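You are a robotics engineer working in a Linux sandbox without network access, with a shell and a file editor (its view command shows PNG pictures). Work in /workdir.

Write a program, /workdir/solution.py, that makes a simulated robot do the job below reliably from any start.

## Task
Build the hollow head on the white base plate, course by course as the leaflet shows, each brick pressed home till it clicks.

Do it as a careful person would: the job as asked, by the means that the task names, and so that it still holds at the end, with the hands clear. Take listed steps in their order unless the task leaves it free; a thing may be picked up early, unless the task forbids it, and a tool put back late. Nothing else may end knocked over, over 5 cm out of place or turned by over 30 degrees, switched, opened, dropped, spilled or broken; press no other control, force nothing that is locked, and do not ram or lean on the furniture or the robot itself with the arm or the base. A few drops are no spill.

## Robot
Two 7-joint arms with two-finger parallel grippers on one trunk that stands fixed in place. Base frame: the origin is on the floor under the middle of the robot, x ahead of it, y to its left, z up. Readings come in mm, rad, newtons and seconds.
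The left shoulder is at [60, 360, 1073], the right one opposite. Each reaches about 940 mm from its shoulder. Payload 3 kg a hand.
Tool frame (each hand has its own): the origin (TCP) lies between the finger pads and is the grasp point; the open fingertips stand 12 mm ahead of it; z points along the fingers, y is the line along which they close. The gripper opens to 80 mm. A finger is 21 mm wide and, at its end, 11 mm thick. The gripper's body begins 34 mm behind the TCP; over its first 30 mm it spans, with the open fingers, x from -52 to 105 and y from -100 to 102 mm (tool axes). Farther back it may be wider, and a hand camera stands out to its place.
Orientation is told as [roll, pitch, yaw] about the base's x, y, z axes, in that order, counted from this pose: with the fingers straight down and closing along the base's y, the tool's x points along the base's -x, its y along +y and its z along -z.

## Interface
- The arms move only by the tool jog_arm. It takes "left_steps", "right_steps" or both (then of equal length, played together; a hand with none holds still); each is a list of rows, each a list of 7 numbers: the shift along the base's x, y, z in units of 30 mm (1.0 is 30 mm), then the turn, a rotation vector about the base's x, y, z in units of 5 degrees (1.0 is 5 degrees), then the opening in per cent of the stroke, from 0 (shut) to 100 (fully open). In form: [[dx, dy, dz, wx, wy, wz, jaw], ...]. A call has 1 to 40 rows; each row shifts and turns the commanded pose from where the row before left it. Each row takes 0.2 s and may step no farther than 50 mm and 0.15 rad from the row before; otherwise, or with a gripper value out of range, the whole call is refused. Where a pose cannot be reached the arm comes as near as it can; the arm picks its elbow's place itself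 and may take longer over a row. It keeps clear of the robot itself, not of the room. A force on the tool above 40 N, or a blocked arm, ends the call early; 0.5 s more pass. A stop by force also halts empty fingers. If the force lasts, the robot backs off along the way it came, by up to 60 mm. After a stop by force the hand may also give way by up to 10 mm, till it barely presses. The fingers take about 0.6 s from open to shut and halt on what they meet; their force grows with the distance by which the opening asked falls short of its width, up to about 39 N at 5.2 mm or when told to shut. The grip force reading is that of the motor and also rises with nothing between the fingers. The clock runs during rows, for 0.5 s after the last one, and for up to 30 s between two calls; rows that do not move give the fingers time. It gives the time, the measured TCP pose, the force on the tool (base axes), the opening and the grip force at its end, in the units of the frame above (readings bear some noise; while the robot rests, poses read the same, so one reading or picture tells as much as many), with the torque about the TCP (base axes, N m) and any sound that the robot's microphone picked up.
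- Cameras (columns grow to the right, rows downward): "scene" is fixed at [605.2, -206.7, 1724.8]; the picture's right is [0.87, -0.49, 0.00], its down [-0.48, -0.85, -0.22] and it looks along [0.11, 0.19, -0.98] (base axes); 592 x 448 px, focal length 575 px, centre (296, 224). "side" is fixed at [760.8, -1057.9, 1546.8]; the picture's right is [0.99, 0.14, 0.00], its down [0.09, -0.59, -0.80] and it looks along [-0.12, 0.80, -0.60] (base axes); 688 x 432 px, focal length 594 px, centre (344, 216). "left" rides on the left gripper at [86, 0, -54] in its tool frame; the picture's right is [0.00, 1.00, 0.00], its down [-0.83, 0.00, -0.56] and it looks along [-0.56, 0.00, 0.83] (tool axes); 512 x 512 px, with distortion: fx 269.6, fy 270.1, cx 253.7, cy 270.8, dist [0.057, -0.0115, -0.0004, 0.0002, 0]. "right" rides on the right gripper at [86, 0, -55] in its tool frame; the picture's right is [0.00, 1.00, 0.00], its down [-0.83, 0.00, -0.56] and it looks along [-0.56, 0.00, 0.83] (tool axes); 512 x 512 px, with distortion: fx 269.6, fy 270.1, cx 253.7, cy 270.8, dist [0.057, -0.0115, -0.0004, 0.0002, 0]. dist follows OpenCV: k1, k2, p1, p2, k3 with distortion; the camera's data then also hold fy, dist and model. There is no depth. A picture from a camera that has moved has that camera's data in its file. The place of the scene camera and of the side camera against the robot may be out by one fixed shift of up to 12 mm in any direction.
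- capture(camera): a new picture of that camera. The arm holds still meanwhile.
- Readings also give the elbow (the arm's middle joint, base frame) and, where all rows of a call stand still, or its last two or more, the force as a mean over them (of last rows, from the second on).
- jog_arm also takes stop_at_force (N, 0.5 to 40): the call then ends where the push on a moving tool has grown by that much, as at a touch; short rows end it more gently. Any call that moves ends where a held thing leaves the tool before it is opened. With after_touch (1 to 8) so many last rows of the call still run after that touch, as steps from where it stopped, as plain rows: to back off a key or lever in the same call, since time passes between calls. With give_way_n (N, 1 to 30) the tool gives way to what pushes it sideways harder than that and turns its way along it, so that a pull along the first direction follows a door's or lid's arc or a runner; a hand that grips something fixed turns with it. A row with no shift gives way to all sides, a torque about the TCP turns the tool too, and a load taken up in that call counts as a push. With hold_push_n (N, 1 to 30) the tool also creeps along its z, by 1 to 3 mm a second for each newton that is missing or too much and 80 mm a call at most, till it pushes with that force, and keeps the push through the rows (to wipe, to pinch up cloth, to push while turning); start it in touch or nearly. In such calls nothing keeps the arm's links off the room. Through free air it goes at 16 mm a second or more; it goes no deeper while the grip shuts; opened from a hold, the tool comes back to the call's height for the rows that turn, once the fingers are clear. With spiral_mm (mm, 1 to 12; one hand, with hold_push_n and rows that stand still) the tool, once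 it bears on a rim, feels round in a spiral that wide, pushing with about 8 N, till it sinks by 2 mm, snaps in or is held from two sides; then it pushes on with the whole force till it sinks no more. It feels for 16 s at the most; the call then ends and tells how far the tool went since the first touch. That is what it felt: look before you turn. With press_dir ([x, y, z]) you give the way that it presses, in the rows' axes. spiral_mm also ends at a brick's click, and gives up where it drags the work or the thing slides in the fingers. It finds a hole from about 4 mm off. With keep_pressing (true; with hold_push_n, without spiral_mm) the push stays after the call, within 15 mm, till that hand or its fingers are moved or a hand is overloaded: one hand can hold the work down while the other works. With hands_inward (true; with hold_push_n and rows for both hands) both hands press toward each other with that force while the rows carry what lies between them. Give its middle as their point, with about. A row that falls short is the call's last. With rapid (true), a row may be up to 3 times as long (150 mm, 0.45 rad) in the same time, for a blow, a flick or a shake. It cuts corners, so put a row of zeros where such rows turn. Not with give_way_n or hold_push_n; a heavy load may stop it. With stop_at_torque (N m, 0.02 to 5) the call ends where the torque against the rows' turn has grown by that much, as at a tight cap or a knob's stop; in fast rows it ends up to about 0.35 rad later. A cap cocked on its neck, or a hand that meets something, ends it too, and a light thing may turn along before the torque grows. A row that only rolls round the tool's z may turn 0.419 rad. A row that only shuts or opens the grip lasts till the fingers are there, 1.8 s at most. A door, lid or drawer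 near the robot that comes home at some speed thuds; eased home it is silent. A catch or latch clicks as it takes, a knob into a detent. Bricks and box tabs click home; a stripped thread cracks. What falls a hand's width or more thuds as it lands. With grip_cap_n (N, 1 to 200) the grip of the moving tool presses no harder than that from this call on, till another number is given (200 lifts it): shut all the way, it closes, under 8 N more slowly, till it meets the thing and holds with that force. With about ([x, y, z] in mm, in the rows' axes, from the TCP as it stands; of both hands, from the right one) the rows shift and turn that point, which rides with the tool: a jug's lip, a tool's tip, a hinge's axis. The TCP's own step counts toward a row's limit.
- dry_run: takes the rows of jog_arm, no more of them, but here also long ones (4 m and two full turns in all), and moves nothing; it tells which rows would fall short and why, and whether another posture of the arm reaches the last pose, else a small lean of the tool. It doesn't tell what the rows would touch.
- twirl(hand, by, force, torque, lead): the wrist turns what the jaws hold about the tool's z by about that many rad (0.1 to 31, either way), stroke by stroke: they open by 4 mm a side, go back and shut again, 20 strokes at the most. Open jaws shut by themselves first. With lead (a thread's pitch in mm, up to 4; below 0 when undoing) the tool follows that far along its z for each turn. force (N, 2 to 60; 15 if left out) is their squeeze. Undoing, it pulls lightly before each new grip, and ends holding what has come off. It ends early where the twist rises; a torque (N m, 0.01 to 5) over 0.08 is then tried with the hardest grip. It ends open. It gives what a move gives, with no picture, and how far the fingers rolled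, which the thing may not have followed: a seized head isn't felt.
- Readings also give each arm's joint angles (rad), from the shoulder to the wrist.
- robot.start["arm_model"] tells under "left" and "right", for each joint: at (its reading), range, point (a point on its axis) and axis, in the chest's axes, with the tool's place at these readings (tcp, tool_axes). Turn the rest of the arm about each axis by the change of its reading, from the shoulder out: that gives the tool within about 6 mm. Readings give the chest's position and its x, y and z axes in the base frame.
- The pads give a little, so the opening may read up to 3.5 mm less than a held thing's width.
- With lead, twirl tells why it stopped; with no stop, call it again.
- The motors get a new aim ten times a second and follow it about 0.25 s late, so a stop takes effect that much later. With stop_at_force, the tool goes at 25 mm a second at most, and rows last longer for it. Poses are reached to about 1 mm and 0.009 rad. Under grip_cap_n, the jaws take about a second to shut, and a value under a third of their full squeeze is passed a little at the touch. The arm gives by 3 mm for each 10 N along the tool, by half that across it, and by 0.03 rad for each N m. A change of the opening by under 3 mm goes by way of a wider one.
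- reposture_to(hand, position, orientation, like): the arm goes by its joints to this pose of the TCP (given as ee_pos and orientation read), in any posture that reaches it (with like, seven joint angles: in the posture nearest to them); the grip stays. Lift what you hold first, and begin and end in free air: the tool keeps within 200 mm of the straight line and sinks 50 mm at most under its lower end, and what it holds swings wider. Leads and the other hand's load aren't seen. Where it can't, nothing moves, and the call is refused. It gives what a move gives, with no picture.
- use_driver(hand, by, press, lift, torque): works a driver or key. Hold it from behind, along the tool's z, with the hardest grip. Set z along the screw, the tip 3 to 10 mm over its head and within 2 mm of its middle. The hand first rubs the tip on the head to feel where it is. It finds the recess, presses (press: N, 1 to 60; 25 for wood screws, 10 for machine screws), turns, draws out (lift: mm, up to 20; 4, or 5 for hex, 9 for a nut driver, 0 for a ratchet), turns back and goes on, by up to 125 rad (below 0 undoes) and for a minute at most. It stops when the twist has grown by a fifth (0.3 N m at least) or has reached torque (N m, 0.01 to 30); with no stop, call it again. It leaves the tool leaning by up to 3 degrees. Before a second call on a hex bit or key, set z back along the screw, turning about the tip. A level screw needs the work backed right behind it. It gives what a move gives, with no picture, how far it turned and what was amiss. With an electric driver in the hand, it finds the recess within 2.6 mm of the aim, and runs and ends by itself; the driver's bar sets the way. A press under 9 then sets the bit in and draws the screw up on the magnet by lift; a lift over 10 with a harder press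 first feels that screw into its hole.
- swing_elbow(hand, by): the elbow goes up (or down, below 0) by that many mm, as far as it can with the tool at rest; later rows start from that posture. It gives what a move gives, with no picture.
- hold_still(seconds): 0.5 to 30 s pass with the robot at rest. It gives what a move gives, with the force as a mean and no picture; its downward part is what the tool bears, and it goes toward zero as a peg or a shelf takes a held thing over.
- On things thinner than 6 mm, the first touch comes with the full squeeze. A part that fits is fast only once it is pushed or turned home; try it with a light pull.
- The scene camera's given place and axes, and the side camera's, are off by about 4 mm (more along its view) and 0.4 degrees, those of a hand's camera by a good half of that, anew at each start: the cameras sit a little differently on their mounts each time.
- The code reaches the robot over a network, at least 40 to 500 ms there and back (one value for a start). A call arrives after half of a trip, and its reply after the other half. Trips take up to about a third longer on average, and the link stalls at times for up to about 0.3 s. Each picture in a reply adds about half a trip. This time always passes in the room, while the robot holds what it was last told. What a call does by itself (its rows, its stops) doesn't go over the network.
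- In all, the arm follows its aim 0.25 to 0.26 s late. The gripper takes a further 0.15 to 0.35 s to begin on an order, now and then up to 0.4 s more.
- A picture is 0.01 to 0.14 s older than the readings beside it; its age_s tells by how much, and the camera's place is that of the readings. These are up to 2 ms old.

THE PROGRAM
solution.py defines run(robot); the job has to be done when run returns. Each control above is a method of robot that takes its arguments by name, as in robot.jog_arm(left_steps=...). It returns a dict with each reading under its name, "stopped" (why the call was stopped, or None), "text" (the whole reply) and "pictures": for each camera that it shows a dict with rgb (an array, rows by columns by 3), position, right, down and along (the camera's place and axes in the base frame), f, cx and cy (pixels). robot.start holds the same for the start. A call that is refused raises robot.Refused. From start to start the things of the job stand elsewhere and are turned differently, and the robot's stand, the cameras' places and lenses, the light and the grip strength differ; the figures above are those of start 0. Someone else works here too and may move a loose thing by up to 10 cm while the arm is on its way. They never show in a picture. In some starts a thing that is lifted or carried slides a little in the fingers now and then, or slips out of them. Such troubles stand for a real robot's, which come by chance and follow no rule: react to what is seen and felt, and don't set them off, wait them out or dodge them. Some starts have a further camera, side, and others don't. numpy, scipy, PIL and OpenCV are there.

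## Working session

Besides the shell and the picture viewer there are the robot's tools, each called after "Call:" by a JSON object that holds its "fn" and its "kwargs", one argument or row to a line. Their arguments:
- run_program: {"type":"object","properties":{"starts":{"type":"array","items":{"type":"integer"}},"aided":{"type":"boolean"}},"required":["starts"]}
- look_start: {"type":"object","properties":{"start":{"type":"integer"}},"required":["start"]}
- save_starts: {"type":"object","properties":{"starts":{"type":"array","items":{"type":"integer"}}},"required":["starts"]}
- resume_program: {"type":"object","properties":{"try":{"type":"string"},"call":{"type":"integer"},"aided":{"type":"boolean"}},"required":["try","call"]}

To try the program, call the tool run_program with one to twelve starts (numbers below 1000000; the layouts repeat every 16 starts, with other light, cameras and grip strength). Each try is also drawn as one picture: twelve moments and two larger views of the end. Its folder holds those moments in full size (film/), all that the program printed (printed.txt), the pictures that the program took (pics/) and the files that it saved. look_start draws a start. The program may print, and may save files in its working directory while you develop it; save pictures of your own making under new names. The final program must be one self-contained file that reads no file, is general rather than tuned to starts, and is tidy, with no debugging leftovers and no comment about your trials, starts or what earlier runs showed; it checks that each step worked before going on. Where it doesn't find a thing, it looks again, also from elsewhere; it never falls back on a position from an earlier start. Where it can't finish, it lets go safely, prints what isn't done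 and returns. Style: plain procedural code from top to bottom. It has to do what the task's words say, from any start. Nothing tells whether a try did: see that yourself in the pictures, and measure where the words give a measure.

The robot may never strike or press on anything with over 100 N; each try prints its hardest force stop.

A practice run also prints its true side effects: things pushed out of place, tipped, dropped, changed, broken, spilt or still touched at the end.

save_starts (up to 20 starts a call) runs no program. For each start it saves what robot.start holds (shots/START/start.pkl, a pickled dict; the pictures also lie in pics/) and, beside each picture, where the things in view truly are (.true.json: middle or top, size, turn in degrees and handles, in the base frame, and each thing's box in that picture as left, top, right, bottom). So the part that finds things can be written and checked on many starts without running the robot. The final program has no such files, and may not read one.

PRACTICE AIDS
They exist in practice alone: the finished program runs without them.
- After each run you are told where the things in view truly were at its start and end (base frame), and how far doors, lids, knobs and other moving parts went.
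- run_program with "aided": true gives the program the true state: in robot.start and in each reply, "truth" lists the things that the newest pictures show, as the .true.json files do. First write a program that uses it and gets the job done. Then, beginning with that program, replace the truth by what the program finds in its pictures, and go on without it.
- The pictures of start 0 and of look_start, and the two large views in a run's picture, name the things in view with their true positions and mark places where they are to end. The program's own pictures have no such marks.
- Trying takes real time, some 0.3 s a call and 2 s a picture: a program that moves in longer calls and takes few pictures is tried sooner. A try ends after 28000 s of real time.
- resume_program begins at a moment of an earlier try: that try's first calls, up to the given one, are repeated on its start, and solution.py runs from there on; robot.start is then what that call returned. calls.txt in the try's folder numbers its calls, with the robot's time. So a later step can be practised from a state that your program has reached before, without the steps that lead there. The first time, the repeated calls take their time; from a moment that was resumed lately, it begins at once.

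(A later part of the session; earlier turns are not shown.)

```bash
cd /workdir/dev; cat p3_motion.py p4_find.py
```

```text
# ---------------------------------------------------------------- room for the hands

def box_gaps(points, place, half, low, high):
    """Distances of points from a box that stands on a pose; below 0 inside it."""
    local = put(inv(place), points)
    beyond = np.maximum((*-half, low) - local, local - (*half, high))
    return norm(beyond.clip(0), axis=1) + np.minimum(beyond.max(1), 0)


def thing_gaps(job, points, but=None):
    """Distances of points from the plate, the model and the loose bricks."""
    bricks = [(brick.pose, brick.length) for brick in job.loose if brick is not but]
    bricks += [(job.plate @ seat_of(part), part.length) for part in job.built]
    return np.min([box_gaps(points, job.plate, PLATE_HALF, -PLATE_THICK, STUD)]
                  + [box_gaps(points, place, brick_half(length), 0, COURSE + STUD) for place, length in bricks], 0)


def leaflet_gap(job, points):
    if job.leaflet is None:
        return np.inf
    x, y, z = put(inv(job.leaflet), points).T
    sin, cos = np.sin(LEAFLET_LEAN), np.cos(LEAFLET_LEAN)
    return np.max([abs(x) - LEAFLET_WIDE / 2, z * cos - y * sin, z - LEAFLET_HIGH * sin, y - LEAFLET_HIGH], 0).min()


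def bearing(job, hand, place):
    """The direction from the shoulder to a place."""
    x, y = place[:2, 3] - job.shoulder[hand][:2]
    return np.arctan2(y, x)


def wrist_turn(job, hand, place):
    """How far the last joint is from the middle of its range."""
    return wrapped(yaw_of(place) - bearing(job, hand, place) - WRIST_MIDDLE[hand])


def leeway(job, hand, place):
    """How far a hand's pose is from the limits of the arm and from the leaflet; below 0 where it won't do."""
    shoulder = job.shoulder[hand]
    inward = put(inv(place), shoulder)[:2]
    wrist = put(place, (*inward * WRIST_ASIDE / norm(inward), WRIST_BACK))
    stretch = norm(wrist - shoulder)
    arm = np.vstack([put(place, grid([0], [0], (130, WRIST_BACK))), np.linspace(wrist, shoulder, 8)])
    return min(ARM_LONG - stretch, stretch - ARM_SHORT, 100 * (WRIST_PLAY - abs(wrist_turn(job, hand, place))),
               leaflet_gap(job, put(place, HAND_BODY)) - 10, leaflet_gap(job, arm) - 80)


def finger_room(job, place, opening, but):
    """How near a hand comes to the table and to the things on it, on its way down to a pose."""
    xs, inner = np.linspace(-10.5, 10.5, 5), opening / 2
    tip = grid(xs, inner + np.array([0, 5.5, 11]), (-FINGERTIP, -4, 4))
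    shank = grid(xs, inner + np.array([11, 19, 27]), (8, 18, 28))
    points = put(place, np.vstack([tip, shank, tip * (1, -1, 1), shank * (1, -1, 1), HAND_BODY]))
    return min(thing_gaps(job, points, but).min(), points[:, 2].min() - job.table)


# ---------------------------------------------------------------- moving

def tool(job, hand):
    """A hand's measured pose."""
    return pose(job.reading[hand + "_ee_pos"], Rotation.from_euler("xyz", job.reading[hand + "_orientation"]).as_rotvec())


def force(job, hand):
    return np.array(job.reading.get(hand + "_mean force", job.reading[hand + "_ft_force"]))


def jog(job, hand, steps, rests=0, **options):
    """Plays steps of shift and turn, then rests for some rows; tells whether nothing stopped them."""
    jaw = 100 * job.opening[hand] / STROKE
    rows = [[*step[:3] / 30, *np.degrees(step[3:]) / 5, jaw] for step in list(steps) + [np.zeros(6)] * rests]
    for first in range(0, len(rows), 40):
        job.reading = job.robot.jog_arm(**{hand + "_steps": np.array(rows[first:first + 40]).tolist()}, **options)
        job.clicks += "click" in str(job.reading.get("heard"))
        if job.reading["stopped"] or job.reading.get("heard"): print("   !", job.reading["stopped"], job.reading.get("heard"))  #DBG
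        if job.reading["stopped"]:
            return False
    return True


def step_between(start, goal):
    return np.r_[goal[:3, 3] - start[:3, 3], turn_of(goal @ inv(start))]


def way_between(job, hand, start, goal, stride=40.0):
    """Poses on the straight way to a goal, turned the way round that the wrist allows."""
    ends = np.array([np.r_[place[:3, 3], bearing(job, hand, place) + WRIST_MIDDLE[hand] + wrist_turn(job, hand, place),
                           turn_of(level(0, 0, 0, -yaw_of(place)) @ place)] for place in (start, goal)])
    change = ends[1] - ends[0]
    count = int(max(norm(change[:3]) / stride, norm(change[3:]) / 0.135)) + 1
    return [level(*state[:4]) @ pose(turn=state[4:]) for state in np.linspace(*ends, count + 1)[1:]]


def follow(job, hand, poses, rests=0, **options):
    """Moves through poses; tells whether the hand arrived."""
    steps = [step_between(*pair) for pair in zip([tool(job, hand)] + poses, poses)]
    free = jog(job, hand, steps, rests, **options)
    left = step_between(tool(job, hand), poses[-1])
    if norm(left[:3]) > 3 or norm(left[3:]) > 0.03: print("   short", left, job.reading["text"][-300:] if free else "")  #DBG
    return free and norm(left[:3]) < 5 and norm(left[3:]) < 0.05


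def rise(job, hand, by):
    here = tool(job, hand)
    return follow(job, hand, way_between(job, hand, here, raised(here, by), 20))


def feel_to(job, hand, goal):
    """Goes slowly to a goal and stops at a touch; tells whether it arrived."""
    return follow(job, hand, way_between(job, hand, tool(job, hand), goal, 5), stop_at_force=6)


def travel(job, hand, goal):
    """Goes to a goal over the model and round the leaflet, and comes to rest; tells whether it arrived."""
    here = tool(job, hand)
    start, end = (raised(place, max(job.table + CRUISE - place[2, 3], 0)) for place in (here, goal))
    needed = min(0, leeway(job, hand, start), leeway(job, hand, end)) - 2
    away = -job.leaflet[:3, 1] if job.leaflet is not None else np.zeros(3)
    for back, up, inward in sorted(itertools.product((0, 70, 150), (0, 110, 230), (0, 100)), key=sum):
        corners = [start]
        for place in (start, end) if back + up + inward else ():
            outward = level(0, 0, 0, bearing(job, hand, place))[:3, 0]
            height = max(job.table + CRUISE + up - place[2, 3], 0)
            corners.append(pose(back * away - inward * outward + (0, 0, height)) @ place)
        corners.append(end)
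        legs = [way_between(job, hand, *pair) for pair in zip(corners, corners[1:])]
        if all(leeway(job, hand, place) > needed for leg in legs for place in leg):
            if len(legs) > 1: print("   detour", back, up, inward)  #DBG
            if start[2, 3] - here[2, 3] > 3:
                legs.insert(0, way_between(job, hand, here, start, 20))
            if end[2, 3] - goal[2, 3] > 3:
                legs.append(way_between(job, hand, end, goal, 20))
            return follow(job, hand, [place for leg in legs for place in leg + leg[-1:]], 1)
    print("   no way", goal[:3, 3], needed)  #DBG
    return False


def settle(job, hand, goal, within):
    """Nudges the hand till it stands on a goal, which the arm alone reaches to about a millimetre."""
    for count in range(14):
        left = step_between(tool(job, hand), goal)
        if norm(left[:2]) < within + 0.02 * count and abs(left[2]) < 0.6 and norm(left[3:]) < 0.007:
            break
        if not jog(job, hand, [0.7 * left], 1):
            break
    print("   settled", count, left[:3], left[3:] * 1e3)  #DBG


def set_jaws(job, hand, opening):
    job.opening[hand] = opening
    jog(job, hand, [], 3)
    return job.reading[hand + "_opening"]


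def park(job, hand):
    """Takes a hand up beside its shoulder, out of the other's way and out of the scene camera's view."""
    goal = pose(job.shoulder[hand] + (280, 130 if hand == "left" else -130, 40))
    if norm(step_between(tool(job, hand), goal)[:3]) > 10 and not travel(job, hand, goal):
        raise Trouble(f"the {hand} arm could not be moved out of the way")


def press(job, hand, most):
    """Pushes down by steps till a click or till this force, and eases off again; tells whether it clicked.

    An arm under load creeps away from its shoulder and tips, so the steps lean against that.
    """
    clicks, start = job.clicks, tool(job, hand)
    outward = level(0, 0, 0, bearing(job, hand, start))[:2, 0]
    gone = np.zeros(6)
    first = felt = force(job, hand)
    while job.clicks == clicks and felt[2] < most - 1.2 and gone[2] > -28:
        depth = min(4.0, 0.8 * GIVE * (most - felt[2]))
        lean = -depth * outward * (0.3 if felt[2] > 1.2 else 0.15)
        step = np.r_[lean + 0.15 * felt[:2], -depth, step_between(tool(job, hand), start)[3:]]
        free = jog(job, hand, [step / 2] * 2, 3)
        gone, felt = gone + step, force(job, hand)
        print("    press", gone[:3], put(inv(job.goal), tool(job, hand)[:3, 3]), step_between(job.goal, tool(job, hand))[3:] * 1e3, felt)  #DBG
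        if not free:
            return job.clicks > clicks
    back = gone * (start[2, 3] - tool(job, hand)[2, 3] + gone[2] - GIVE * first[2]) / min(gone[2], -1)
    jog(job, hand, [-back / 3] * 3, 3)
    if force(job, hand)[2] > 1.5:
        jog(job, hand, [np.array([0, 0, GIVE * force(job, hand)[2], 0, 0, 0])], 2)
    print("    eased", put(inv(job.goal), tool(job, hand)[:3, 3]), force(job, hand))  #DBG
    return job.clicks > clicks


# ---------------------------------------------------------------- finding things

def look(job, camera):
    view = make_view(job.robot.capture(camera=camera)["pictures"][camera])
    if camera in HANDS:
        place = tool(job, camera)
        view.fingers = [put(place, solid) for solid in finger_solids(job.reading[camera + "_opening"])]
        if camera == job.hand and job.mount is not None:
            view.camera, view.lens = place @ job.mount, job.lens
    else:
        view.camera = pose(job.shifts.get(camera, (0, 0, 0))) @ view.camera
    return view


def fixed_cameras(job):
    return [camera for camera in ("scene", "side") if camera in job.robot.start["pictures"]]


def note_bricks(job, view):
    """Brings the list of loose bricks up to date with a picture."""
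    solids = [plate_solid(job.plate), leaflet_solid(job.leaflet)] + built_solids(job.built, job.plate)
    seen = [brick for brick in search_bricks(view, job.table, solids) if apart(brick.pose, job.plate) < 600]
    clear = open_part(view, solids, 4)
    for old in list(job.loose):
        again = [brick for brick in seen
                 if brick.colour == old.colour and apart(brick.pose, old.pose) < 10 + 4 * max(old.grain, brick.grain)]
        grain = grain_at(view, old.pose)
        if again and grain > max(old.grain, CLOSE_GRAIN):
            seen = [brick for brick in seen if brick is not again[0]]
        elif again or (grain < CLOSE_GRAIN and sample(clear, project(view, put(old.pose, brick_corners(old.length)))).all()):
            job.loose = [brick for brick in job.loose if brick is not old]
    job.loose += seen


def note_room(job, views):
    """Finds the leaflet in the fixed cameras' pictures, once the plate has shown how far each of them is out."""
    for camera, view in views.items():
        plate = search_plate(view, [job.plate[2, 3]])
        if plate is not None and apart(plate, job.plate) < 35:
            shift = job.plate[:3, 3] - plate[:3, 3]
            job.shifts[camera] = job.shifts.get(camera, 0) + shift
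            view.camera = pose(shift) @ view.camera
    job.leaflet = search_leaflet(list(views.values()), job.plate)
    if job.leaflet is None:
        raise Trouble("the leaflet was not found")
    print("leaflet", job.leaflet[:3, 3], np.degrees(yaw_of(job.leaflet)).round(1), job.shifts)  #DBG


def set_plate(job, plate):
    """Takes a new pose of the plate, which looks the same half a turn round."""
    if job.plate is not None and abs(wrapped(yaw_of(plate) - yaw_of(job.plate))) > np.pi / 2:
        plate = plate @ level(0, 0, 0, np.pi)
    job.plate, job.table = plate, plate[2, 3] - PLATE_THICK


def view_pose(job, ahead, height, yaw, tilt=0.0, aside=0.0):
    """A pose of the builder from which its camera sees the plate."""
    return level(*job.plate[:3, 3], yaw) @ pose(turn=(0, tilt, 0)) @ pose((ahead, aside, height))


def search_from(job, height, heights):
    """Looks for the plate with the builder's camera from well above where it was; gives the picture or None."""
    for turn in (0, 1.2, -1.2):
        place = view_pose(job, 10, height, bearing(job, job.hand, job.plate) + turn)
        if leeway(job, job.hand, place) > 0 and travel(job, job.hand, place):
            view = look(job, job.hand)
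            plate = search_plate(view, heights)
            print("search plate", None if plate is None else (plate[:3, 3], np.degrees(yaw_of(plate))))  #DBG
            if plate is not None:
                set_plate(job, plate)
                return view
    return None


def adjust_camera(job, shots, mount, lens):
    """Fits the camera's place on the hand, its lens and the plate's pose to all pictures of the plate so far."""
    slack = np.r_[[3] * 3, [0.008] * 3, 0.015, 3, 3, [30] * 3, 0.3, 0.3, 0.3]

    def unpack(change):
        return (mount @ twist(change[:6]), lens + np.r_[lens[:2] * change[6], change[7:9], np.zeros(5)],
                job.plate @ level(*change[9:13]))

    def misfit(change):
        new_mount, new_lens, plate = unpack(change)
        gaps = [((lens_map(new_lens, put(inv(place @ new_mount) @ plate, edges.points)) - edges.pixels)
                 * edges.across).sum(1) + np.where(edges.studs, *change[13:]) for place, edges in shots]
        return np.concatenate(gaps + [2 * change / slack])

    fit = least_squares(misfit, np.zeros(len(slack)), x_scale=slack)
    job.mount, job.lens, plate = unpack(fit.x)
    set_plate(job, plate)
    print("  adjust", fit.x[:3], fit.x[3:6] * 1e3, fit.x[6] * 100, fit.x[7:9], fit.x[13:], plate[:3, 3], np.degrees(yaw_of(plate)).round(2), fit.fun.std().round(3))  #DBG
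    return fit.fun.std()


def calibrate(job):
    """Looks at the plate from several sides with the builder's camera; tells whether the pictures agree."""
    job.mount = None
    view = search_from(job, 150, job.plate[2, 3] + np.arange(-30, 31, 5))
    if view is None:
        return False
    mount, lens = inv(tool(job, job.hand)) @ view.camera, view.lens
    shots, facing = [], bearing(job, job.hand, job.plate)
    for ahead, height, turn, tilt in ((30, 110, 0, 0), (20, 80, 0, -20), (50, 72, -40, 0), (0, 35, -80, 0), (20, 80, -80, 20),
                                      (20, 80, 0, 20), (0, 35, 20, 0), (50, 72, 80, 0), (20, 80, 80, -20)):
        place = view_pose(job, ahead, height, facing + np.radians(turn), np.radians(tilt))
        if leeway(job, job.hand, place) < 0 or not travel(job, job.hand, place):
            continue
        view = look(job, job.hand)
        edges = fit_plate(view, job.plate, np.array([5, 5, 5, 0.02, 0.02, 0.1]), solids=[leaflet_solid(job.leaflet)])
        if edges is None:
            continue
        shots.append((tool(job, job.hand), edges))
        if adjust_camera(job, shots, mount, lens) > 0.8:
            return False
    return len(shots) >= 4


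def survey(job):
    """Finds the plate, the leaflet and the bricks, chooses the builder and calibrates its camera."""
    for _ in range(3):
        for hand in HANDS:
            park(job, hand)
        views = {camera: look(job, camera) for camera in fixed_cameras(job)}
        for view in itertools.chain(views.values(), (look(job, hand) for hand in HANDS)):
            plate = search_plate(view, job.shoulder["left"][2] - np.arange(180, 480, 25))
            if plate is not None:
                break
        else:
            continue
        set_plate(job, plate)
        job.hand = min(HANDS, key=lambda hand: norm(plate[:2, 3] - job.shoulder[hand][:2]))
        if search_from(job, 310, plate[2, 3] + np.arange(-60, 61, 10)) is None:
            continue
        note_room(job, views)
        if calibrate(job):
            note_room(job, views)
            if job.plate[:3, 1] @ job.leaflet[:3, 1] < 0:
                job.plate = job.plate @ level(0, 0, 0, np.pi)
            note_bricks(job, views["scene"])
            job.ground = [put(job.plate, box((*-PLATE_HALF, 0), (*PLATE_HALF, 0)))] + [b.pose[:3, 3] for b in job.loose]
            return
    raise Trouble("the base plate was not found")


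def sweep(job, wanted):
    """Searches for a brick with the fixed cameras, then with the hands' from places round the plate."""
    for hand in HANDS:
        park(job, hand)
    for camera in fixed_cameras(job):
        note_bricks(job, look(job, camera))
    if wanted():
        return
    for x, y in ((0, 0), (-170, 0), (-320, 0), (-240, 140), (0, 130), (240, 140), (320, 0), (170, 0)):
        spot = pose(put(level(*job.plate[:3, 3], yaw_of(job.leaflet)), (x, y, 0)))
        for hand, back in itertools.product(sorted(HANDS, key=lambda hand: hand != job.hand), (0, 70, 140)):
            place = level(*spot[:3, 3], bearing(job, hand, spot)) @ pose((-back, 0, 160))
            if leeway(job, hand, place) > 0:
                if reach_with(job, hand, place):
                    note_bricks(job, look(job, hand))
                break
        if wanted():
            return


def reach_with(job, hand, goal):
    """Travels with one hand, once the other is out of the way."""
    park(job, HANDS[1 - HANDS.index(hand)])
    return travel(job, hand, goal)
```

```bash
cd /workdir/dev; cat p5_build.py p9_dev.py; cat lib.py show.py u6.py t5.py
```

```text
# ---------------------------------------------------------------- taking bricks

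def build_grips(job, part, along, height):
    """The grips, with the fingers straight down and across the brick, from which a part can be set."""
    return [SimpleNamespace(hand=job.hand, width=2 * PITCH, spare=6, pose=level(0, 0, 0, turn) @ pose((along, 0, height)))
            for turn in np.arange(0, 6, np.pi / 2 if part.length == 2 else np.pi)]


def fetch_grips(job, length):
    """All grips that will do to carry a brick elsewhere, the surest first."""
    grips = []
    for hand, quarter, tilt, skew, shift in itertools.product(HANDS, range(4), (0, 12, -12, 22, 30, 37), (0, 18, -18), (0, 1, -1)):
        wide, long = np.array((length, 2) if quarter % 2 else (2, length)) * PITCH
        lean, askew = np.radians(tilt), np.radians(skew)
        place = (level(0, 0, 0, quarter * np.pi / 2) @ level(shift * (long / 2 - 5), 0, 0, askew)
                 @ pose((0, 0, 3 + FINGERTIP * np.cos(lean) + 10.5 * abs(np.sin(lean))), (0, lean, 0)))
        cost = abs(tilt) + 2 * abs(skew) + 14 * abs(shift) + wide / 4 + 20 * (hand != job.hand)
        grips.append((cost, SimpleNamespace(hand=hand, width=wide + 22 * abs(np.sin(askew)), spare=0, pose=place)))
    return [grip for _, grip in sorted(grips, key=lambda pair: pair[0])]


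def choose_grip(job, brick, grips):
    """The first grip for which there is reach and room, with the opening to go down with, or None."""
    for grip in grips:
        place = brick.pose @ grip.pose
        if min(leeway(job, grip.hand, raised(place, by)) for by in (0, CRUISE - LOW_GRIP)) > grip.spare:
            for play in (18, 12, 7):
                if finger_room(job, place, grip.width + play, brick) > (2.5 if play > 7 else 1):
                    return grip, grip.width + play
    return None


def holds(job, hand):
    return job.opening[hand] == 0 and job.reading[hand + "_opening"] > 6


def pick(job, brick, grips):
    """Looks at a brick from close by, grips it and takes it off the list; gives the hand and the brick, or None."""
    for looks in range(4):
        choice = choose_grip(job, brick, sorted(grips, key=lambda grip: grip.spare and abs(wrapped(
            yaw_of(brick.pose @ grip.pose) - bearing(job, grip.hand, brick.pose)))))
        if choice is None:
            return None
        grip, opening = choice
        hand, place = grip.hand, brick.pose @ grip.pose
        above = raised(place, CRUISE - LOW_GRIP)
        off = step_between(tool(job, hand), above)
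        job.opening[hand] = opening
        if looks and norm(off[:3]) < 20 and norm(off[3:]) < 0.6:
            break
        if not reach_with(job, hand, above):
            grips = [other for other in grips if other is not grip]
            continue
        job.loose = [other for other in job.loose if other is not brick]
        note_bricks(job, look(job, hand))
        same = [other for other in job.loose if (other.colour, other.length) == (brick.colour, brick.length)]
        nearest = min(same, key=lambda other: apart(other.pose, brick.pose), default=None)
        if nearest is None or apart(nearest.pose, brick.pose) > 30:
            print("   not there")  #DBG
            return None
        brick = nearest
        print("  seen", brick.colour, brick.length, brick.pose[:2, 3], np.degrees(yaw_of(brick.pose)).round(1), round(brick.misfit, 2), "opening", opening)  #DBG
    else:
        return None
    if travel(job, hand, above) and feel_to(job, hand, place):
        settle(job, hand, place, 1.0)
        if grip.width - 11 < set_jaws(job, hand, 0) < grip.width + 3:
            job.loose = [other for other in job.loose if other is not brick]
            job.load = SimpleNamespace(hand=hand, brick=brick, pose=inv(tool(job, hand)) @ brick.pose)
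            print("  gripped", job.reading[hand + "_opening"], job.reading[hand + "_grip_force"], job.load.pose[:3, 3])  #DBG
            return job.load
        print("  missed", job.reading[hand + "_opening"])  #DBG
        set_jaws(job, hand, opening)
    rise(job, hand, CRUISE - LOW_GRIP)
    return None


def free_spots(job, near):
    """Places on the table between the bricks and the plate, the roomy and near ones first."""
    outline = cv2.convexHull(np.vstack(job.ground)[:, :2].astype(np.float32))
    low, high = outline[:, 0].min(0), outline[:, 0].max(0)
    spots = grid(np.arange(low[0], high[0], 12), np.arange(low[1], high[1], 12), [job.table])
    spots = spots[[cv2.pointPolygonTest(outline, tuple(spot[:2]), True) > 10 for spot in spots]]
    room = thing_gaps(job, spots)
    costs = norm(spots - near, axis=1) + 12 * (55 - room).clip(0)
    return [spots[index] for index in np.argsort(costs) if room[index] > 30]


def put_down(job):
    """Lays the held brick where the builder can take it."""
    hand, brick, held = job.load.hand, job.load.brick, job.load.pose
    opening = job.reading[hand + "_opening"] + 12
    here = tool(job, hand)
    facing = yaw_of(here @ held) - bearing(job, hand, here)
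    grips = [build_grips(job, brick, along, LOW_GRIP) for along in (-8, 8)]
    failures = 0
    for spot, turn in itertools.product(free_spots(job, (here @ held)[:3, 3]), (0, 0.7, -0.7, 1.4, -1.4)):
        brick.pose = level(*spot, bearing(job, hand, pose(spot)) + facing + turn)
        place = brick.pose @ inv(held)
        if (min(leeway(job, hand, raised(place, by)) for by in (0, CRUISE - LOW_GRIP)) < 5
                or leeway(job, job.hand, level(*spot + (0, 0, LOW_GRIP), bearing(job, job.hand, brick.pose))) < 20
                or finger_room(job, place, opening, None) < 2 or not all(choose_grip(job, brick, some) for some in grips)):
            continue
        print("  put down at", spot)  #DBG
        if travel(job, hand, raised(place, CRUISE - LOW_GRIP)) and holds(job, hand):
            feel_to(job, hand, raised(place, 0.3))
        failures += 1
        if tool(job, hand)[2, 3] - place[2, 3] < 8 or not holds(job, hand):
            if holds(job, hand):
                job.loose.append(brick)
            set_jaws(job, hand, opening)
            job.load = None
            rise(job, hand, max(job.table + CRUISE - tool(job, hand)[2, 3], 0))
            return
        if failures == 4:
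            break
    raise Trouble("no place was found to put a brick down")


def candidates(job, part):
    """The loose bricks that may be the part, the likeliest first."""
    bricks = [brick for brick in job.loose if brick.colour == part.colour
              and (brick.length == part.length or brick.grain > CLOSE_GRAIN)]
    return sorted(bricks, key=lambda brick: (abs(brick.length - part.length), apart(brick.pose, job.plate)))


def take(job, part, along, height):
    """Gets a brick for a part into the builder's fingers, by way of a free spot if need be."""
    grips = build_grips(job, part, along, height)
    for _ in range(14):
        if not any(brick.length == part.length for brick in candidates(job, part)) and not candidates(job, part):
            print("  sweep")  #DBG
            sweep(job, lambda: candidates(job, part))
        bricks = candidates(job, part)
        if not bricks:
            break
        right = [brick for brick in bricks if brick.length == part.length]
        ready = [brick for brick in right if choose_grip(job, brick, grips)]
        if ready:
            if pick(job, ready[0], grips):
                return
        elif choose_grip(job, bricks[0], fetch_grips(job, bricks[0].length)) is None:
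            print("  no grip for", bricks[0].pose[:2, 3])  #DBG
            job.loose = [brick for brick in job.loose if brick is not bricks[0]]
        elif pick(job, bricks[0], fetch_grips(job, bricks[0].length)):
            put_down(job)
    raise Trouble(f"no {part.colour} 2 x {part.length} brick could be taken")


# ---------------------------------------------------------------- setting bricks

def neighbour_sides(job, part):
    """For each brick of its course that a part touches, the direction away from it in the plate's frame."""
    def half(other):
        return abs(seat_of(other)[:2, :2]) @ brick_half(other.length)

    sides = []
    for other in job.built:
        offset = (seat_of(part) - seat_of(other))[:2, 3]
        gaps = abs(offset) - half(part) - half(other)
        if other.course == part.course and gaps.max() < 1:
            sides.append(np.sign(offset) * (gaps > 0))
    return sides


def refit_plate(job, view):
    """Brings the plate's pose up to date with a picture of the builder's; gives the pose as seen, or None."""
    solids = [leaflet_solid(job.leaflet)]
    if job.load:
        solids.append(put(tool(job, job.hand) @ job.load.pose, brick_corners(job.load.brick.length)))
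    edges = fit_plate(view, job.plate, np.array([5, 5, 1, 0.01, 0.01, 0.05]), job.built, solids)
    if edges is None:
        return None
    job.plate = level(*edges.pose[:2, 3], job.plate[2, 3], yaw_of(edges.pose))
    return edges.pose


def sight(job, part):
    """Finds the plate anew and measures the held brick; tells whether it still lies as it was gripped."""
    hand, doubts = job.hand, 0
    for ahead, aside in ((50, 0), (30, 35), (30, -35), (0, 0), (60, 30), (10, -20)):
        yaw = yaw_of(job.plate @ seat_of(part) @ inv(job.load.pose))
        place = view_pose(job, ahead, CRUISE - PLATE_THICK, yaw, aside=aside)
        there = leeway(job, hand, place) > 0 and travel(job, hand, place)
        if not holds(job, hand) or doubts == 2:
            break
        if not there:
            continue
        view = look(job, hand)
        if refit_plate(job, view) is None:
            if search_from(job, 190, [job.plate[2, 3]]) is None:
                raise Trouble("the base plate is gone")
            continue
        shift = near_end(view, tool(job, hand) @ job.load.pose, part.length)
        print("  plate", job.plate[:2, 3], np.degrees(yaw_of(job.plate)).round(2), "end", shift)  #DBG
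        if shift is not None and abs(shift) < 1.5:
            job.load.pose = job.load.pose @ pose((shift, 0, 0))
            return True
        doubts += 1
    return False


def seat_offset(job, part):
    """The held brick's shift and turn from its seat, as a new picture shows them, or None."""
    plate = refit_plate(job, look(job, job.hand))
    if plate is None or not holds(job, job.hand):
        return None
    off = step_between(plate @ seat_of(part), tool(job, job.hand) @ job.load.pose)
    print("    off", off[:3] @ tool(job, job.hand)[:3, :3], off[3:] * 1e3, force(job, job.hand), job.plate[:2, 3])  #DBG
    return off


def touch_beside(job, part, away, height):
    """Rests the held brick on studs beside its seat, which shows how high it lies in the fingers.

    Gives its offset from the seat, or None where it comes to rest at another height.
    """
    hand = job.hand
    goal = pose(away + (0, 0, height)) @ job.plate @ seat_of(part) @ inv(job.load.pose)
    if not travel(job, hand, raised(goal, job.table + CRUISE - goal[2, 3])) or not feel_to(job, hand, raised(goal, 2)):
        return None
    for count in range(5):
        jog(job, hand, [np.array([0, 0, -0.5 if count else -1.5, 0, 0, 0])] * 2, 3)
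        if force(job, hand)[2] > 1.2:
            break
    off = seat_offset(job, part)
    if off is None or abs(off[2] - height) > 1.3:
        return None
    ray = job.mount[:3, 3] - put(job.load.pose, (-brick_half(part.length)[0], 0, 0))
    cure = np.array([ray[0] / ray[2], 0, 1]) * (height - off[2])
    job.load.pose = pose(cure) @ job.load.pose
    off[:3] += tool(job, hand)[:3, :3] @ cure
    return off


def seek(job, part, off, height, sinks):
    """Lifts the held brick and lands it again round its seat, till it sinks under a height; gives its offset or None.

    The arm moves in steps coarser than the play of the studs, so this takes a few landings.
    """
    hand, aim = job.hand, None
    for along, across in SEEK:
        push = np.array([0, 0, GIVE * max(force(job, hand)[2], 0)])
        new_aim = tool(job, hand)[:3, :3] @ (along, across, 0) + (0, 0, height - 1.5)
        shift = new_aim - (off[:3] - push if aim is None else 0.4 * aim + 0.6 * (off[:3] - push))
        lift, aim = 1.6 + push[2], new_aim
        up, over = np.array([0, 0, 1, 0, 0, 0]), np.r_[shift[:2], 0, -0.6 * off[3:]]
        if not jog(job, hand, [lift * up, 0 * up, over, 0 * up] + [(shift[2] - lift) / 2 * up] * 2, 3):
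            return None
        off = seat_offset(job, part)
        if off is None or off[2] < height - sinks:
            return off
    return None


def press_on_top(job, part):
    """Presses a brick that lies loose on its place with the shut fingertips; tells whether it clicked."""
    hand = job.hand
    top = level(*(job.plate @ seat_of(part))[:3, 3] + (0, 0, COURSE + STUD + FINGERTIP), yaw_of(tool(job, hand)))
    job.goal = top  #DBG
    follow(job, hand, way_between(job, hand, tool(job, hand), raised(top, 8), 10))
    set_jaws(job, hand, 0)
    settle(job, hand, raised(top, 2.5), 0.7)
    return press(job, hand, 36)


def set_between(job, part):
    """Feeds a brick, held by its top, into the gap between two others and presses it home from above."""
    hand = job.hand
    off = touch_beside(job, part, 3.5 * job.plate[:3, 0], COURSE + STUD)
    off = None if off is None else seek(job, part, off, COURSE, 0.7)
    if off is None:
        return False
    place = raised(tool(job, hand), -off[2])
    feel_to(job, hand, raised(place, 3.2))
    seat_offset(job, part)  #DBG
    set_jaws(job, hand, 24)
    job.load = None
    feel_to(job, hand, raised(place, -1))
    set_jaws(job, hand, 14.5)
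    set_jaws(job, hand, 24)
    look(job, hand)  #DBG
    if press_on_top(job, part):
        return True
    raise Trouble("the brick between the eyes did not click")


def set_on_studs(job, part, away):
    """Sets the held brick on its studs and presses it home; tells whether it clicked."""
    hand = job.hand
    off = touch_beside(job, part, 2.2 * job.plate[:3, :2] @ np.sign(away), STUD)
    off = None if off is None else seek(job, part, off, STUD, 0.2)
    job.goal = job.plate @ seat_of(part) @ inv(job.load.pose)  #DBG
    if off is None or not press(job, hand, 37):
        return False
    job.held_aside -= 0.5 * off[:3] @ tool(job, hand)[:3, 1]
    set_jaws(job, hand, 22)
    job.load = None
    return True


def build(job, part):
    """Takes a brick for a part of the plan and sets it, with new tries where that fails."""
    hand, sides = job.hand, neighbour_sides(job, part)
    away = sum(sides) if sides else np.array([part.x, part.y])
    for _ in range(6):
        turn = max((0, np.pi), key=lambda turn: -abs(wrapped(yaw_of(job.plate @ seat_of(part)) + turn - bearing(job, hand, job.plate)))
                   + min(leeway(job, hand, job.plate @ seat_of(part) @ level(0, 0, LOW_GRIP, turn)), 0))
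        take(job, part, part.grip * np.cos(turn), LOW_GRIP if away.any() else HIGH_GRIP)
        held = job.load.pose
        job.load.pose = pose((held[0, 3], job.held_aside, held[2, 3]), (0, turn_of(held @ level(0, 0, 0, -yaw_of(held)))[1], 0))
        seat = SimpleNamespace(**{**vars(part), "way": part.way + np.degrees(turn)})
        for _ in range(2):
            if not sight(job, seat):
                break
            done = set_on_studs(job, seat, away) if away.any() else set_between(job, seat)
            rise(job, hand, job.table + CRUISE - tool(job, hand)[2, 3])
            if done:
                job.built.append(part)
                return
        if holds(job, hand):
            put_down(job)
        else:
            print("  lost it")  #DBG
            job.load = None
            set_jaws(job, hand, 40)
            note_bricks(job, look(job, hand))
    raise Trouble(f"a {part.colour} 2 x {part.length} brick would not click")


def run(robot):
    chest = pose(robot.start["chest position"])
    chest[:3, :3] = np.transpose(robot.start["chest axes"])
    job = SimpleNamespace(
        robot=robot, reading=robot.start, clicks=0, opening=dict.fromkeys(HANDS, STROKE),
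        shoulder={hand: put(chest, robot.start["arm_model"][hand]["point"][1]) for hand in HANDS},
        hand=None, mount=None, lens=None, shifts={}, plate=None, table=0.0, leaflet=None, ground=[],
        loose=[], built=[], load=None, held_aside=0.0)
    DEV(job)  #DBG
    try:
        survey(job) if not job.built and job.mount is None else None
        for part in PLAN[len(job.built):]:
            MARK(job, part)  #DBG
            build(job, part)
    except (Trouble, robot.Refused) as trouble:
        print(f"Stopped: {trouble}.")
    try:
        if job.load:
            put_down(job)
        for hand in HANDS:
            park(job, hand)
    except (Trouble, robot.Refused) as trouble:
        print(f"While clearing away: {trouble}.")
    MARK(job, None)  #DBG
    for part in PLAN[len(job.built):]:
        print(f"Not done: step {part.step}, {part.colour} 2 x {part.length} brick.")
    print(f"{len(job.built)} of {len(PLAN)} bricks are pressed home.")


import pickle, builtins, time
np.set_printoptions(linewidth=220, suppress=True, precision=2)
_lines = []
_out = open("dbg.txt", "w")


def print(*a):
    builtins.print(*a, file=_out, flush=True)
    if str(a[0]).startswith(("Stopped", "While", "==S")) or "pressed home" in str(a[0]):
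        builtins.print(*a)


class Counter:
    def __init__(self, robot):
        self._r, self.n = robot, 0

    def __getattr__(self, name):
        f = getattr(self._r, name)
        if name in ("start", "Refused"):
            return f

        def call(*a, **k):
            self.n += 1
            if self.n - _last[0] > 130:
                _last[0] = self.n
                raise Trouble("dev: too many calls for one part")
            r = f(*a, **k)
            if name == "capture":
                _shots.append((self.n, k["camera"], {a: b for a, b in _job[0].reading.items() if a != "pictures"}, _job[0].mount, _job[0].lens))
                print("  picture", self.n, k["camera"])
            return r
        return call


_shots, _job, _last = [], [], [0]


def DEV(job):
    _job.append(job)
    job.robot = Counter(job.robot)
    if RESUME:
        for k, v in pickle.loads(bytes.fromhex(RESUME)).items():
            setattr(job, k, v)


def MARK(job, part):
    if part is None:
        return pickle.dump(_shots, open("shots.pkl", "wb"))
    _last[0] = job.robot.n
    print("== part", len(job.built), part.colour, part.length, "call", job.robot.n, "t", job.reading["t"], "loose", len(job.loose), time.strftime("%H:%M:%S"))
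    pickle.dump({k: v for k, v in vars(job).items() if k not in ("robot", "reading")}, open(f"state{len(job.built)}.pkl", "wb"))
    pickle.dump(_shots, open("shots.pkl", "wb"))
    if len(job.built) >= LIMIT:
        raise Trouble("limit")
import pickle,sys,json,glob,re
for _p in ('p1_head','p2_vision','p3_motion','p4_find','p5_build'): exec(open(f'/workdir/dev/{_p}.py').read())
np.set_printoptions(linewidth=200,suppress=True,precision=2)
def rundir(n): return glob.glob(f'/workdir/runs/{int(n):03d}_*')[0]
def files(run):
    F=sorted([f for f in glob.glob(f'{run}/pics/*.png') if not f.split('/')[-1].startswith('000')],key=lambda f:int(f.split('/')[-1].split('_')[0]))
    N=[int(m) for m in re.findall(r'picture (\d+)',open(f'{run}/dbg.txt').read())]
    return dict(zip(N[::-1],F[::-1])) if len(F)>len(N) else dict(zip(N,F))
def picture(f):
    p=json.load(open(f[:-4]+'.json'));p['rgb']=cv2.imread(f)[...,::-1];return p
def shot(run,n):
    for k,c,r,m,l in pickle.load(open(f'{run}/shots.pkl','rb')):
        if k==n:
            v=make_view(picture(files(run)[n]));H=None
            if c in HANDS:
                H=tool(SimpleNamespace(reading=r),c);v.fingers=[put(H,s) for s in finger_solids(r[c+'_opening'])]
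                if m is not None and norm((H@m)[:3,3]-v.camera[:3,3])<10: v.camera,v.lens=H@m,l
            return v,H,r
exec(open('/workdir/dev/lib.py').read())
# show.py run n n n ... [crop=x0,y0,w]
run=rundir(sys.argv[1]);F=files(run);crop=[a for a in sys.argv if a.startswith('crop=')];I=[]
for a in sys.argv[2:]:
    if a.isdigit():
        i=cv2.imread(F[int(a)])
        if crop: x,y,w=map(int,crop[0][5:].split(','));i=i[y:y+w,x:x+w]
        i=cv2.resize(i,(512,512),interpolation=cv2.INTER_CUBIC);cv2.putText(i,a,(5,25),0,.8,(0,0,255),2);I.append(i)
        if 'blue' in sys.argv: I.append(cv2.cvtColor(np.clip(i[...,0]*2.,0,255).astype('u1'),cv2.COLOR_GRAY2BGR))
c=min(len(I),4 if len(I) in(4,7,8) or len(I)>9 else 3)
I+=[I[0]*0]*(-len(I)%c)
cv2.imwrite('/workdir/view/a.png',np.vstack([np.hstack(I[k:k+c]) for k in range(0,len(I),c)]))
exec(open('/workdir/dev/lib.py').read())
run=rundir(sys.argv[1]);I=[]
for n in map(int,sys.argv[2:]):
    view,H,r=shot(run,n)
    seen=open_part(view)>0
    wood = ((abs(view.warmth - view.wood) < 0.2) & (view.light > 3.9) & seen).astype(np.float32)
    weight = cv2.GaussianBlur(wood, (0, 0), 12) + 1e-4
    warmer = view.warmth - (cv2.GaussianBlur(view.warmth * wood, (0, 0), 12) + 1e-4 * view.wood) / weight
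    lighter = view.light - (cv2.GaussianBlur(view.light * wood, (0, 0), 12) + 1e-4 * 5) / weight
    c=np.s_[190:330,190:330]
    row=[view.rgb[c][...,::-1].astype('u1')]+[cv2.applyColorMap((np.clip(x[c],0,1)*255).astype('u1'),cv2.COLORMAP_JET) for x in(-warmer*1.5,-lighter/2,((warmer < -0.25) | ((lighter < -0.85) & (warmer < 0.25)))*1.)]
    I.append(cv2.resize(np.hstack(row),None,fx=3,fy=3,interpolation=0))
    print(view.wood,[(b.colour,b.length,b.pose[:2,3],round(b.misfit,2)) for b in search_bricks(view,740) if b.grain<.7])
cv2.imwrite('../view/a.png',np.vstack(I))
import pickle,sys,time,json
exec(open('p1_head.py').read());exec(open('p2_vision.py').read())
from truth import things
np.set_printoptions(linewidth=200,suppress=True,precision=1)
for s in map(int,sys.argv[1:]):
    d=pickle.load(open(f'../shots/{s}/start.pkl','rb'));T=things(s)
    pl=[t for t in T if 'plate' in t['name']][0];W=level(*pl['centre'][:2],743.2,np.radians(pl['yaw']))
    V={c:make_view(p) for c,p in d['pictures'].items()}
    for h in HANDS:
        H=pose(d[h+'_ee_pos']);V[h].fingers=[put(H,f) for f in finger_solids(80)]
    Lf=search_leaflet([V['scene']],W)
    print(s)
    for c in ('scene','left','right'):
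        t=time.time();B=search_bricks(V[c],740,[leaflet_solid(Lf)]);out=[];good=0;err=[]
        for b in B:
            m=min(T,key=lambda t:norm(t['centre'][:2]-b.pose[:2,3]));e=norm(m['centre'][:2]-b.pose[:2,3])
            if e<20 and b.colour in m['name'] and m['size'][0]==8*b.length: good+=1;err.append((e,abs(np.degrees(wrapped(yaw_of(b.pose)-np.radians(m['yaw']),np.pi/(2 if b.length==2 else 1)))),b.misfit))
            else: out.append(f"{b.colour[0]}{b.length} {m['name'] if e<20 else ''} {b.misfit:.1f} g{b.grain:.1f}")
        print('   ',c,good,np.max(err,0) if err else '',out,round(time.time()-t,1))
        if c=='scene':
            im=d['pictures'][c]['rgb'].copy()
            for b in B: cv2.polylines(im,[cv2.convexHull(project(V[c],put(b.pose,brick_corners(b.length))).round().astype('i'))],True,(255,0,0))
            cv2.polylines(im,[cv2.convexHull(project(V[c],leaflet_solid(Lf)).round().astype('i'))],True,(0,0,255))
            cv2.imwrite(f'../view/det{s}.png',im[...,::-1])
```

```bash
cd /workdir; ls; ls runs shots view | head -100; cat dev/truth.py; cat runs/018_start6/dbg.txt | tail -120
```

```text
dev
pics
runs
shots
solution.py
start0
view
runs:
002_start8
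003_start6
004_start6
005_start6
006_start6
007_start6
008_start6
009_start6
010_start6
011_start6
012_start6
013_start6
014_start6
015_start6
016_start6
017_start6
018_start6
019_start6

shots:
0
1
10
11
12
13
14
15
2
3
4
5
6
7
8
9

view:
a.png
all_scene0.png
all_scene1.png
all_side0.png
all_side1.png
b.png
det0.png
det1.png
det10.png
det11.png
det12.png
det13.png
det14.png
det15.png
det2.png
det3.png
det4.png
det5.png
det6.png
det7.png
det8.png
det9.png
leaf_1.png
leaf_10.png
leaf_11.png
leaf_12.png
leaf_2.png
leaf_3.png
leaf_4.png
leaf_5.png
leaf_6.png
leaf_7.png
leaf_8.png
leaf_9.png
s4_scene.png
s6_scene.png
s6_side.png
import json,glob,pickle,numpy as np
def things(s):
    T={}
    for f in glob.glob(f'/workdir/shots/{s}/pics/*.true.json'):
        for t in json.load(open(f))['things']:
            T[(t['name'],tuple(t['centre']))]=t
    return list(T.values())
if __name__=='__main__':
    import cv2
    for s in range(16):
        T=things(s)
        SL=np.array([60,360]);SR=np.array([60,-360])
        d=lambda t:(np.linalg.norm(t['centre'][:2]-SL),np.linalg.norm(t['centre'][:2]-SR))
        pl=[t for t in T if 'plate' in t['name']][0]
        B=[t for t in T if 'brick' in t['name']]
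        def outline(t):
            a=np.radians(t['yaw']);R=np.array([[np.cos(a),-np.sin(a)],[np.sin(a),np.cos(a)]])
            u=np.linspace(-.5,.5,30);o=np.ones(30)*.5
            P=np.vstack([np.c_[u,o],np.c_[u,-o],np.c_[o,u],np.c_[-o,u]])*t['size'][:2]
            return P@R.T+t['centre'][:2]
        gap=lambda a,b:np.linalg.norm(outline(a)[:,None]-outline(b)[None],axis=2).min()
        print(s,'plate',np.round(d(pl)),'far',sorted(int(min(d(t))) for t in B)[-3:],'near',sorted(int(min(d(t))) for t in B)[0],'gaps',sorted(int(gap(a,b)) for i,a in enumerate(B) for b in B[:i])[:3],'to plate',sorted(int(gap(a,pl)) for a in B)[:2])
   plate [ 0.48  0.33 -0.03] [-5.25  0.62 -0.9 ] [1.   1.   1.   0.   0.99] 303 0.2
    off [ 0.08 -0.79  1.72] [-0.75 -1.61  0.44] [ 0.11 -0.79  2.19] [609.41  62.77]
  picture 171 left
   plate [ 0.13 -0.19  0.17] [-4.61  0.73  0.93] [1.   1.   1.   0.   0.98] 306 0.17
    off [ 1.12 -0.19  1.74] [-1.39 -1.73 -0.5 ] [-1.01  0.56  4.09] [609.55  62.58]
  picture 173 left
   plate [-0.57  0.59  0.03] [-3.54  0.94 -0.95] [1.   1.   1.   0.   0.99] 300 0.19
    off [-0.78 -0.75  1.71] [-0.46 -1.94  0.46] [0.48 0.72 2.18] [608.98  63.17]
  picture 175 left
   plate [ 1.04 -0.52 -0.03] [-2.79  0.33  0.32] [1.   1.   1.   0.   0.99] 300 0.16
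    off [-0.11  1.1   1.81] [4.8  3.66 0.14] [-0.33  0.07  2.47] [610.01  62.65]
  picture 177 left
   plate [ 0.34 -0.26  0.22] [-2.49 -0.09  1.85] [1.   1.   0.98 0.   0.99] 298 0.2
    off [-1.36 -0.66  1.75] [-2.51 -2.91 -0.72] [ 0.61 -0.16  3.56] [610.35  62.39]
  picture 179 left
   plate [0.27 0.29 0.18] [-2.28  0.48 -0.29] [1.   1.   1.   0.   0.98] 304 0.19
    off [ 0.23 -0.31  1.69] [-0.72 -1.47 -0.42] [0.23 0.1  2.69] [610.62  62.68]
  picture 181 left
   plate [-0.14  0.03  0.3 ] [-2.68  0.65 -1.7 ] [1.   1.   1.   0.   0.99] 299 0.16
    off [-1.18  0.53  1.78] [4.69 3.34 0.28] [-0.11  0.22  2.75] [610.48  62.72]
  picture 183 left
   plate [ 0.3  -0.24  0.01] [-3.34  0.28  0.08] [1.   1.   1.   0.   0.99] 299 0.2
    off [-0.57 -0.16  1.74] [-1.67 -2.28  0.19] [-1.1   0.47  4.12] [610.78  62.48]
  picture 185 left
   plate [-0.91 -0.45  0.03] [-4.21  0.04 -1.42] [1.   1.   0.98 0.   0.98] 300 0.22
    off [0.28 0.37 1.7 ] [-0.79 -2.04  1.61] [0.52 0.33 1.81] [609.87  62.03]
  put down at [599.81 -42.86 740.  ]
  picture 192 left
   not there
  picture 194 left
  seen black 6 [444.82 157.73] 33.0 0.87 opening 34.0
   settled 0 [ 0.75 -0.6  -0.1 ] [ 0.04  3.61 -3.04]
  gripped 14.4 37.2 [ -5.78  -0.73 -15.58]
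   short [ 2.66 -2.75  0.4   0.01 -0.   -0.  ] g: 80.0
right_grip_force: 0.2
right_joint angles: [-0.977, -0.883, 0.442, 2.651, 0.344, 1.34, -0.77]
right_elbow: [-20.2, -177.3, 1330.2]
left joints allow a turn about the tool's z of: [4.712, -2.094]
chest position: [0.2, 0.1, 1072.9]
chest axes: [[1.0, 0.0, 0.0], [0.0, 1.0, 0.0], [0.0, 0.0, 1.0]]
  picture 199 left
   plate [-0.08  0.22  0.26] [-0.32 -0.46  0.99] [1.   1.   1.   1.   0.96] 508 0.2
  plate [609.79  62.25] -0.15 end 0.5399999999999974
  picture 203 left
   plate [ 0.14 -0.3   0.21] [-4.36  0.94 -0.96] [1. 1. 1. 0. 1.] 307 0.18
    off [-0.77 -2.6   2.88] [ 9.35 -4.95  5.62] [-0.18  0.47  7.95] [609.93  61.96]
  picture 205 left
   plate [0.29 0.11 0.3 ] [-3.29 -0.22  0.17] [1.   1.   1.   0.   0.99] 303 0.2
    off [-0.08 -0.45  1.76] [ 3.28 -0.79 -3.59] [-0.28  0.22  3.04] [610.22  62.07]
  picture 207 left
   plate [-0.12 -0.25  0.2 ] [-3.45 -0.77 -0.27] [1.   1.   1.   0.   0.99] 299 0.19
    off [-0.55 -0.    1.76] [ 3.45 -0.24 -3.31] [ 0.28 -0.16  1.85] [610.1   61.81]
  picture 209 left
   plate [0.36 0.11 0.37] [-3.56  0.37  0.61] [1.   1.   1.   0.   0.99] 300 0.2
    off [-0.44  0.43  1.91] [-3.44  4.63  5.07] [-0.45  0.    2.27] [610.46  61.92]
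  picture 211 left
   plate [-0.49  0.25  0.36] [-3.29  1.02  0.01] [1.   1.   1.   0.   0.99] 303 0.2
    off [0.01 0.34 1.8 ] [ 3.29 -0.03 -3.94] [ 0.63 -0.52  2.24] [609.97  62.18]
  picture 213 left
   plate [-0.13  0.04  0.4 ] [-3.87  0.25  0.1 ] [1.   1.   1.   0.   0.99] 309 0.2
    off [ 0.84 -0.33  1.73] [-1.13 -4.25  4.95] [-0.91  0.75  3.75] [609.84  62.21]
  picture 215 left
   plate [ 0.3  -0.23  0.08] [-3.84  1.01 -0.82] [1.   1.   0.98 0.   0.99] 300 0.21
    off [-0.74 -0.58  1.77] [ 3.84 -0.03 -3.22] [-0.52  0.51  3.68] [610.14  61.98]
  picture 217 left
   plate [-0.03  0.26 -0.06] [-2.49  0.24 -0.03] [1.   1.   1.   0.   0.98] 303 0.21
    off [0.05 0.13 1.73] [-4.52 -2.23  1.78] [ 0.37 -0.22  3.48] [610.11  62.24]
  picture 219 left
   plate [ 0.06 -0.02 -0.1 ] [-3.94  0.02  1.19] [1.   1.   0.96 0.   0.99] 303 0.21
    off [0.25 0.04 1.74] [-3.06 -1.02  2.6 ] [-0.92  0.18  3.11] [610.17  62.22]
  picture 221 left
   plate [0.32 0.36 0.26] [-3.86  0.14 -1.08] [1.   1.   1.   0.   0.98] 307 0.22
    off [ 0.44 -1.23  1.82] [1.87 4.86 1.69] [-0.06 -0.14  2.64] [610.49  62.58]
  picture 223 left
   plate [-0.57 -0.16  0.29] [-3.87  0.84 -1.07] [1.   1.   1.   0.   0.99] 299 0.18
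    off [-0.58  0.72  1.77] [1.89 4.15 2.76] [1.   0.44 2.45] [609.92  62.42]
  picture 225 left
   plate [-0.14  0.07  0.05] [-2.67  1.03  0.85] [1.   1.   1.   0.   0.99] 310 0.18
    off [1.13 0.68 1.73] [-4.33 -1.02  1.9 ] [ 0.87 -0.24  2.8 ] [609.79  62.49]
  picture 227 left
   plate [-0.1  -0.02  0.14] [-2.86  1.11  0.88] [1.   1.   1.   0.   0.99] 301 0.18
    off [-0.45 -0.19  1.72] [ 0.85 -3.12 -3.97] [-0.71  0.85  4.34] [609.68  62.47]
  picture 229 left
   plate [ 0.28 -0.28  0.12] [-3.3   0.88 -0.1 ] [1.   1.   1.   0.   0.99] 306 0.21
    off [ 0.38 -0.8   1.72] [ 1.29 -2.89 -3.88] [-0.06 -0.01  0.96] [609.97  62.18]
  picture 231 left
   plate [0.51 0.54 0.16] [-2.92  1.26 -1.16] [1.   1.   1.   0.   0.98] 300 0.19
    off [-0.51 -0.26  1.7 ] [-0.1  -3.26 -4.72] [-0.82 -0.15  3.85] [610.47  62.72]
  picture 233 left
   plate [ 0.44 -0.21  0.22] [-3.16 -0.18  1.18] [1.   1.   1.   0.   0.99] 301 0.21
    off [-0.66  0.24  1.77] [1.17 3.17 1.1 ] [0.41 0.15 1.6 ] [610.91  62.51]
Stopped: dev: too many calls for one part.
  put down at [599.81 -42.86 740.  ]
   ! stopped in row 12 (left hand): the force on the tool changed by as much as was asked; the commanded pose now lies on the row's line, as far along as the tool got None
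   short [ 0.67  0.61 -9.54  0.   -0.   -0.  ] 
  put down at [599.81 -42.86 740.  ]
   ! stopped in row 12 (left hand): the force on the tool changed by as much as was asked; the commanded pose now lies on the row's line, as far along as the tool got None
   short [-0.53 -0.57 -9.64 -0.   -0.   -0.  ] 
  put down at [599.81 -42.86 740.  ]
   ! stopped in row 12 (left hand): the force on the tool changed by as much as was asked; the commanded pose now lies on the row's line, as far along as the tool got None
   short [ 0.26  0.04 -9.64  0.   -0.    0.01] 
  put down at [599.81 -42.86 740.  ]
   ! stopped in row 12 (left hand): the force on the tool changed by as much as was asked; the commanded pose now lies on the row's line, as far along as the tool got None
   short [-0.29 -0.62 -9.54  0.    0.    0.  ] 
While clearing away: no place was found to put a brick down.
Not done: step 4, black 2 x 6 brick.
Not done: step 4, black 2 x 6 brick.
Not done: step 5, black 2 x 6 brick.
Not done: step 5, black 2 x 6 brick.
Not done: step 6, black 2 x 4 brick.
Not done: step 6, black 2 x 4 brick.
Not done: step 6, black 2 x 4 brick.
Not done: step 7, yellow 2 x 2 brick.
Not done: step 7, yellow 2 x 2 brick.
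Not done: step 7, black 2 x 2 brick.
Not done: step 8, black 2 x 4 brick.
Not done: step 8, black 2 x 4 brick.
Not done: step 9, yellow 2 x 3 brick.
Not done: step 9, yellow 2 x 3 brick.
4 of 18 bricks are pressed home.
```

```bash
cd /workdir/dev; python3 u6.py 18 192 105 194
```

```text
0.34 []
0.36 [('black', 6, array([445.58, 157.6 ]), np.float64(0.79)), ('black', 6, array([510.71, 154.8 ]), np.float64(1.29)), ('yellow', 3, array([476.62,  86.46]), np.float64(0.77))]
0.36 [('black', 6, array([444.82, 157.73]), np.float64(0.87)), ('yellow', 3, array([415.48, 100.99]), np.float64(0.69)), ('yellow', 3, array([476.43,  86.04]), np.float64(0.35))]
```

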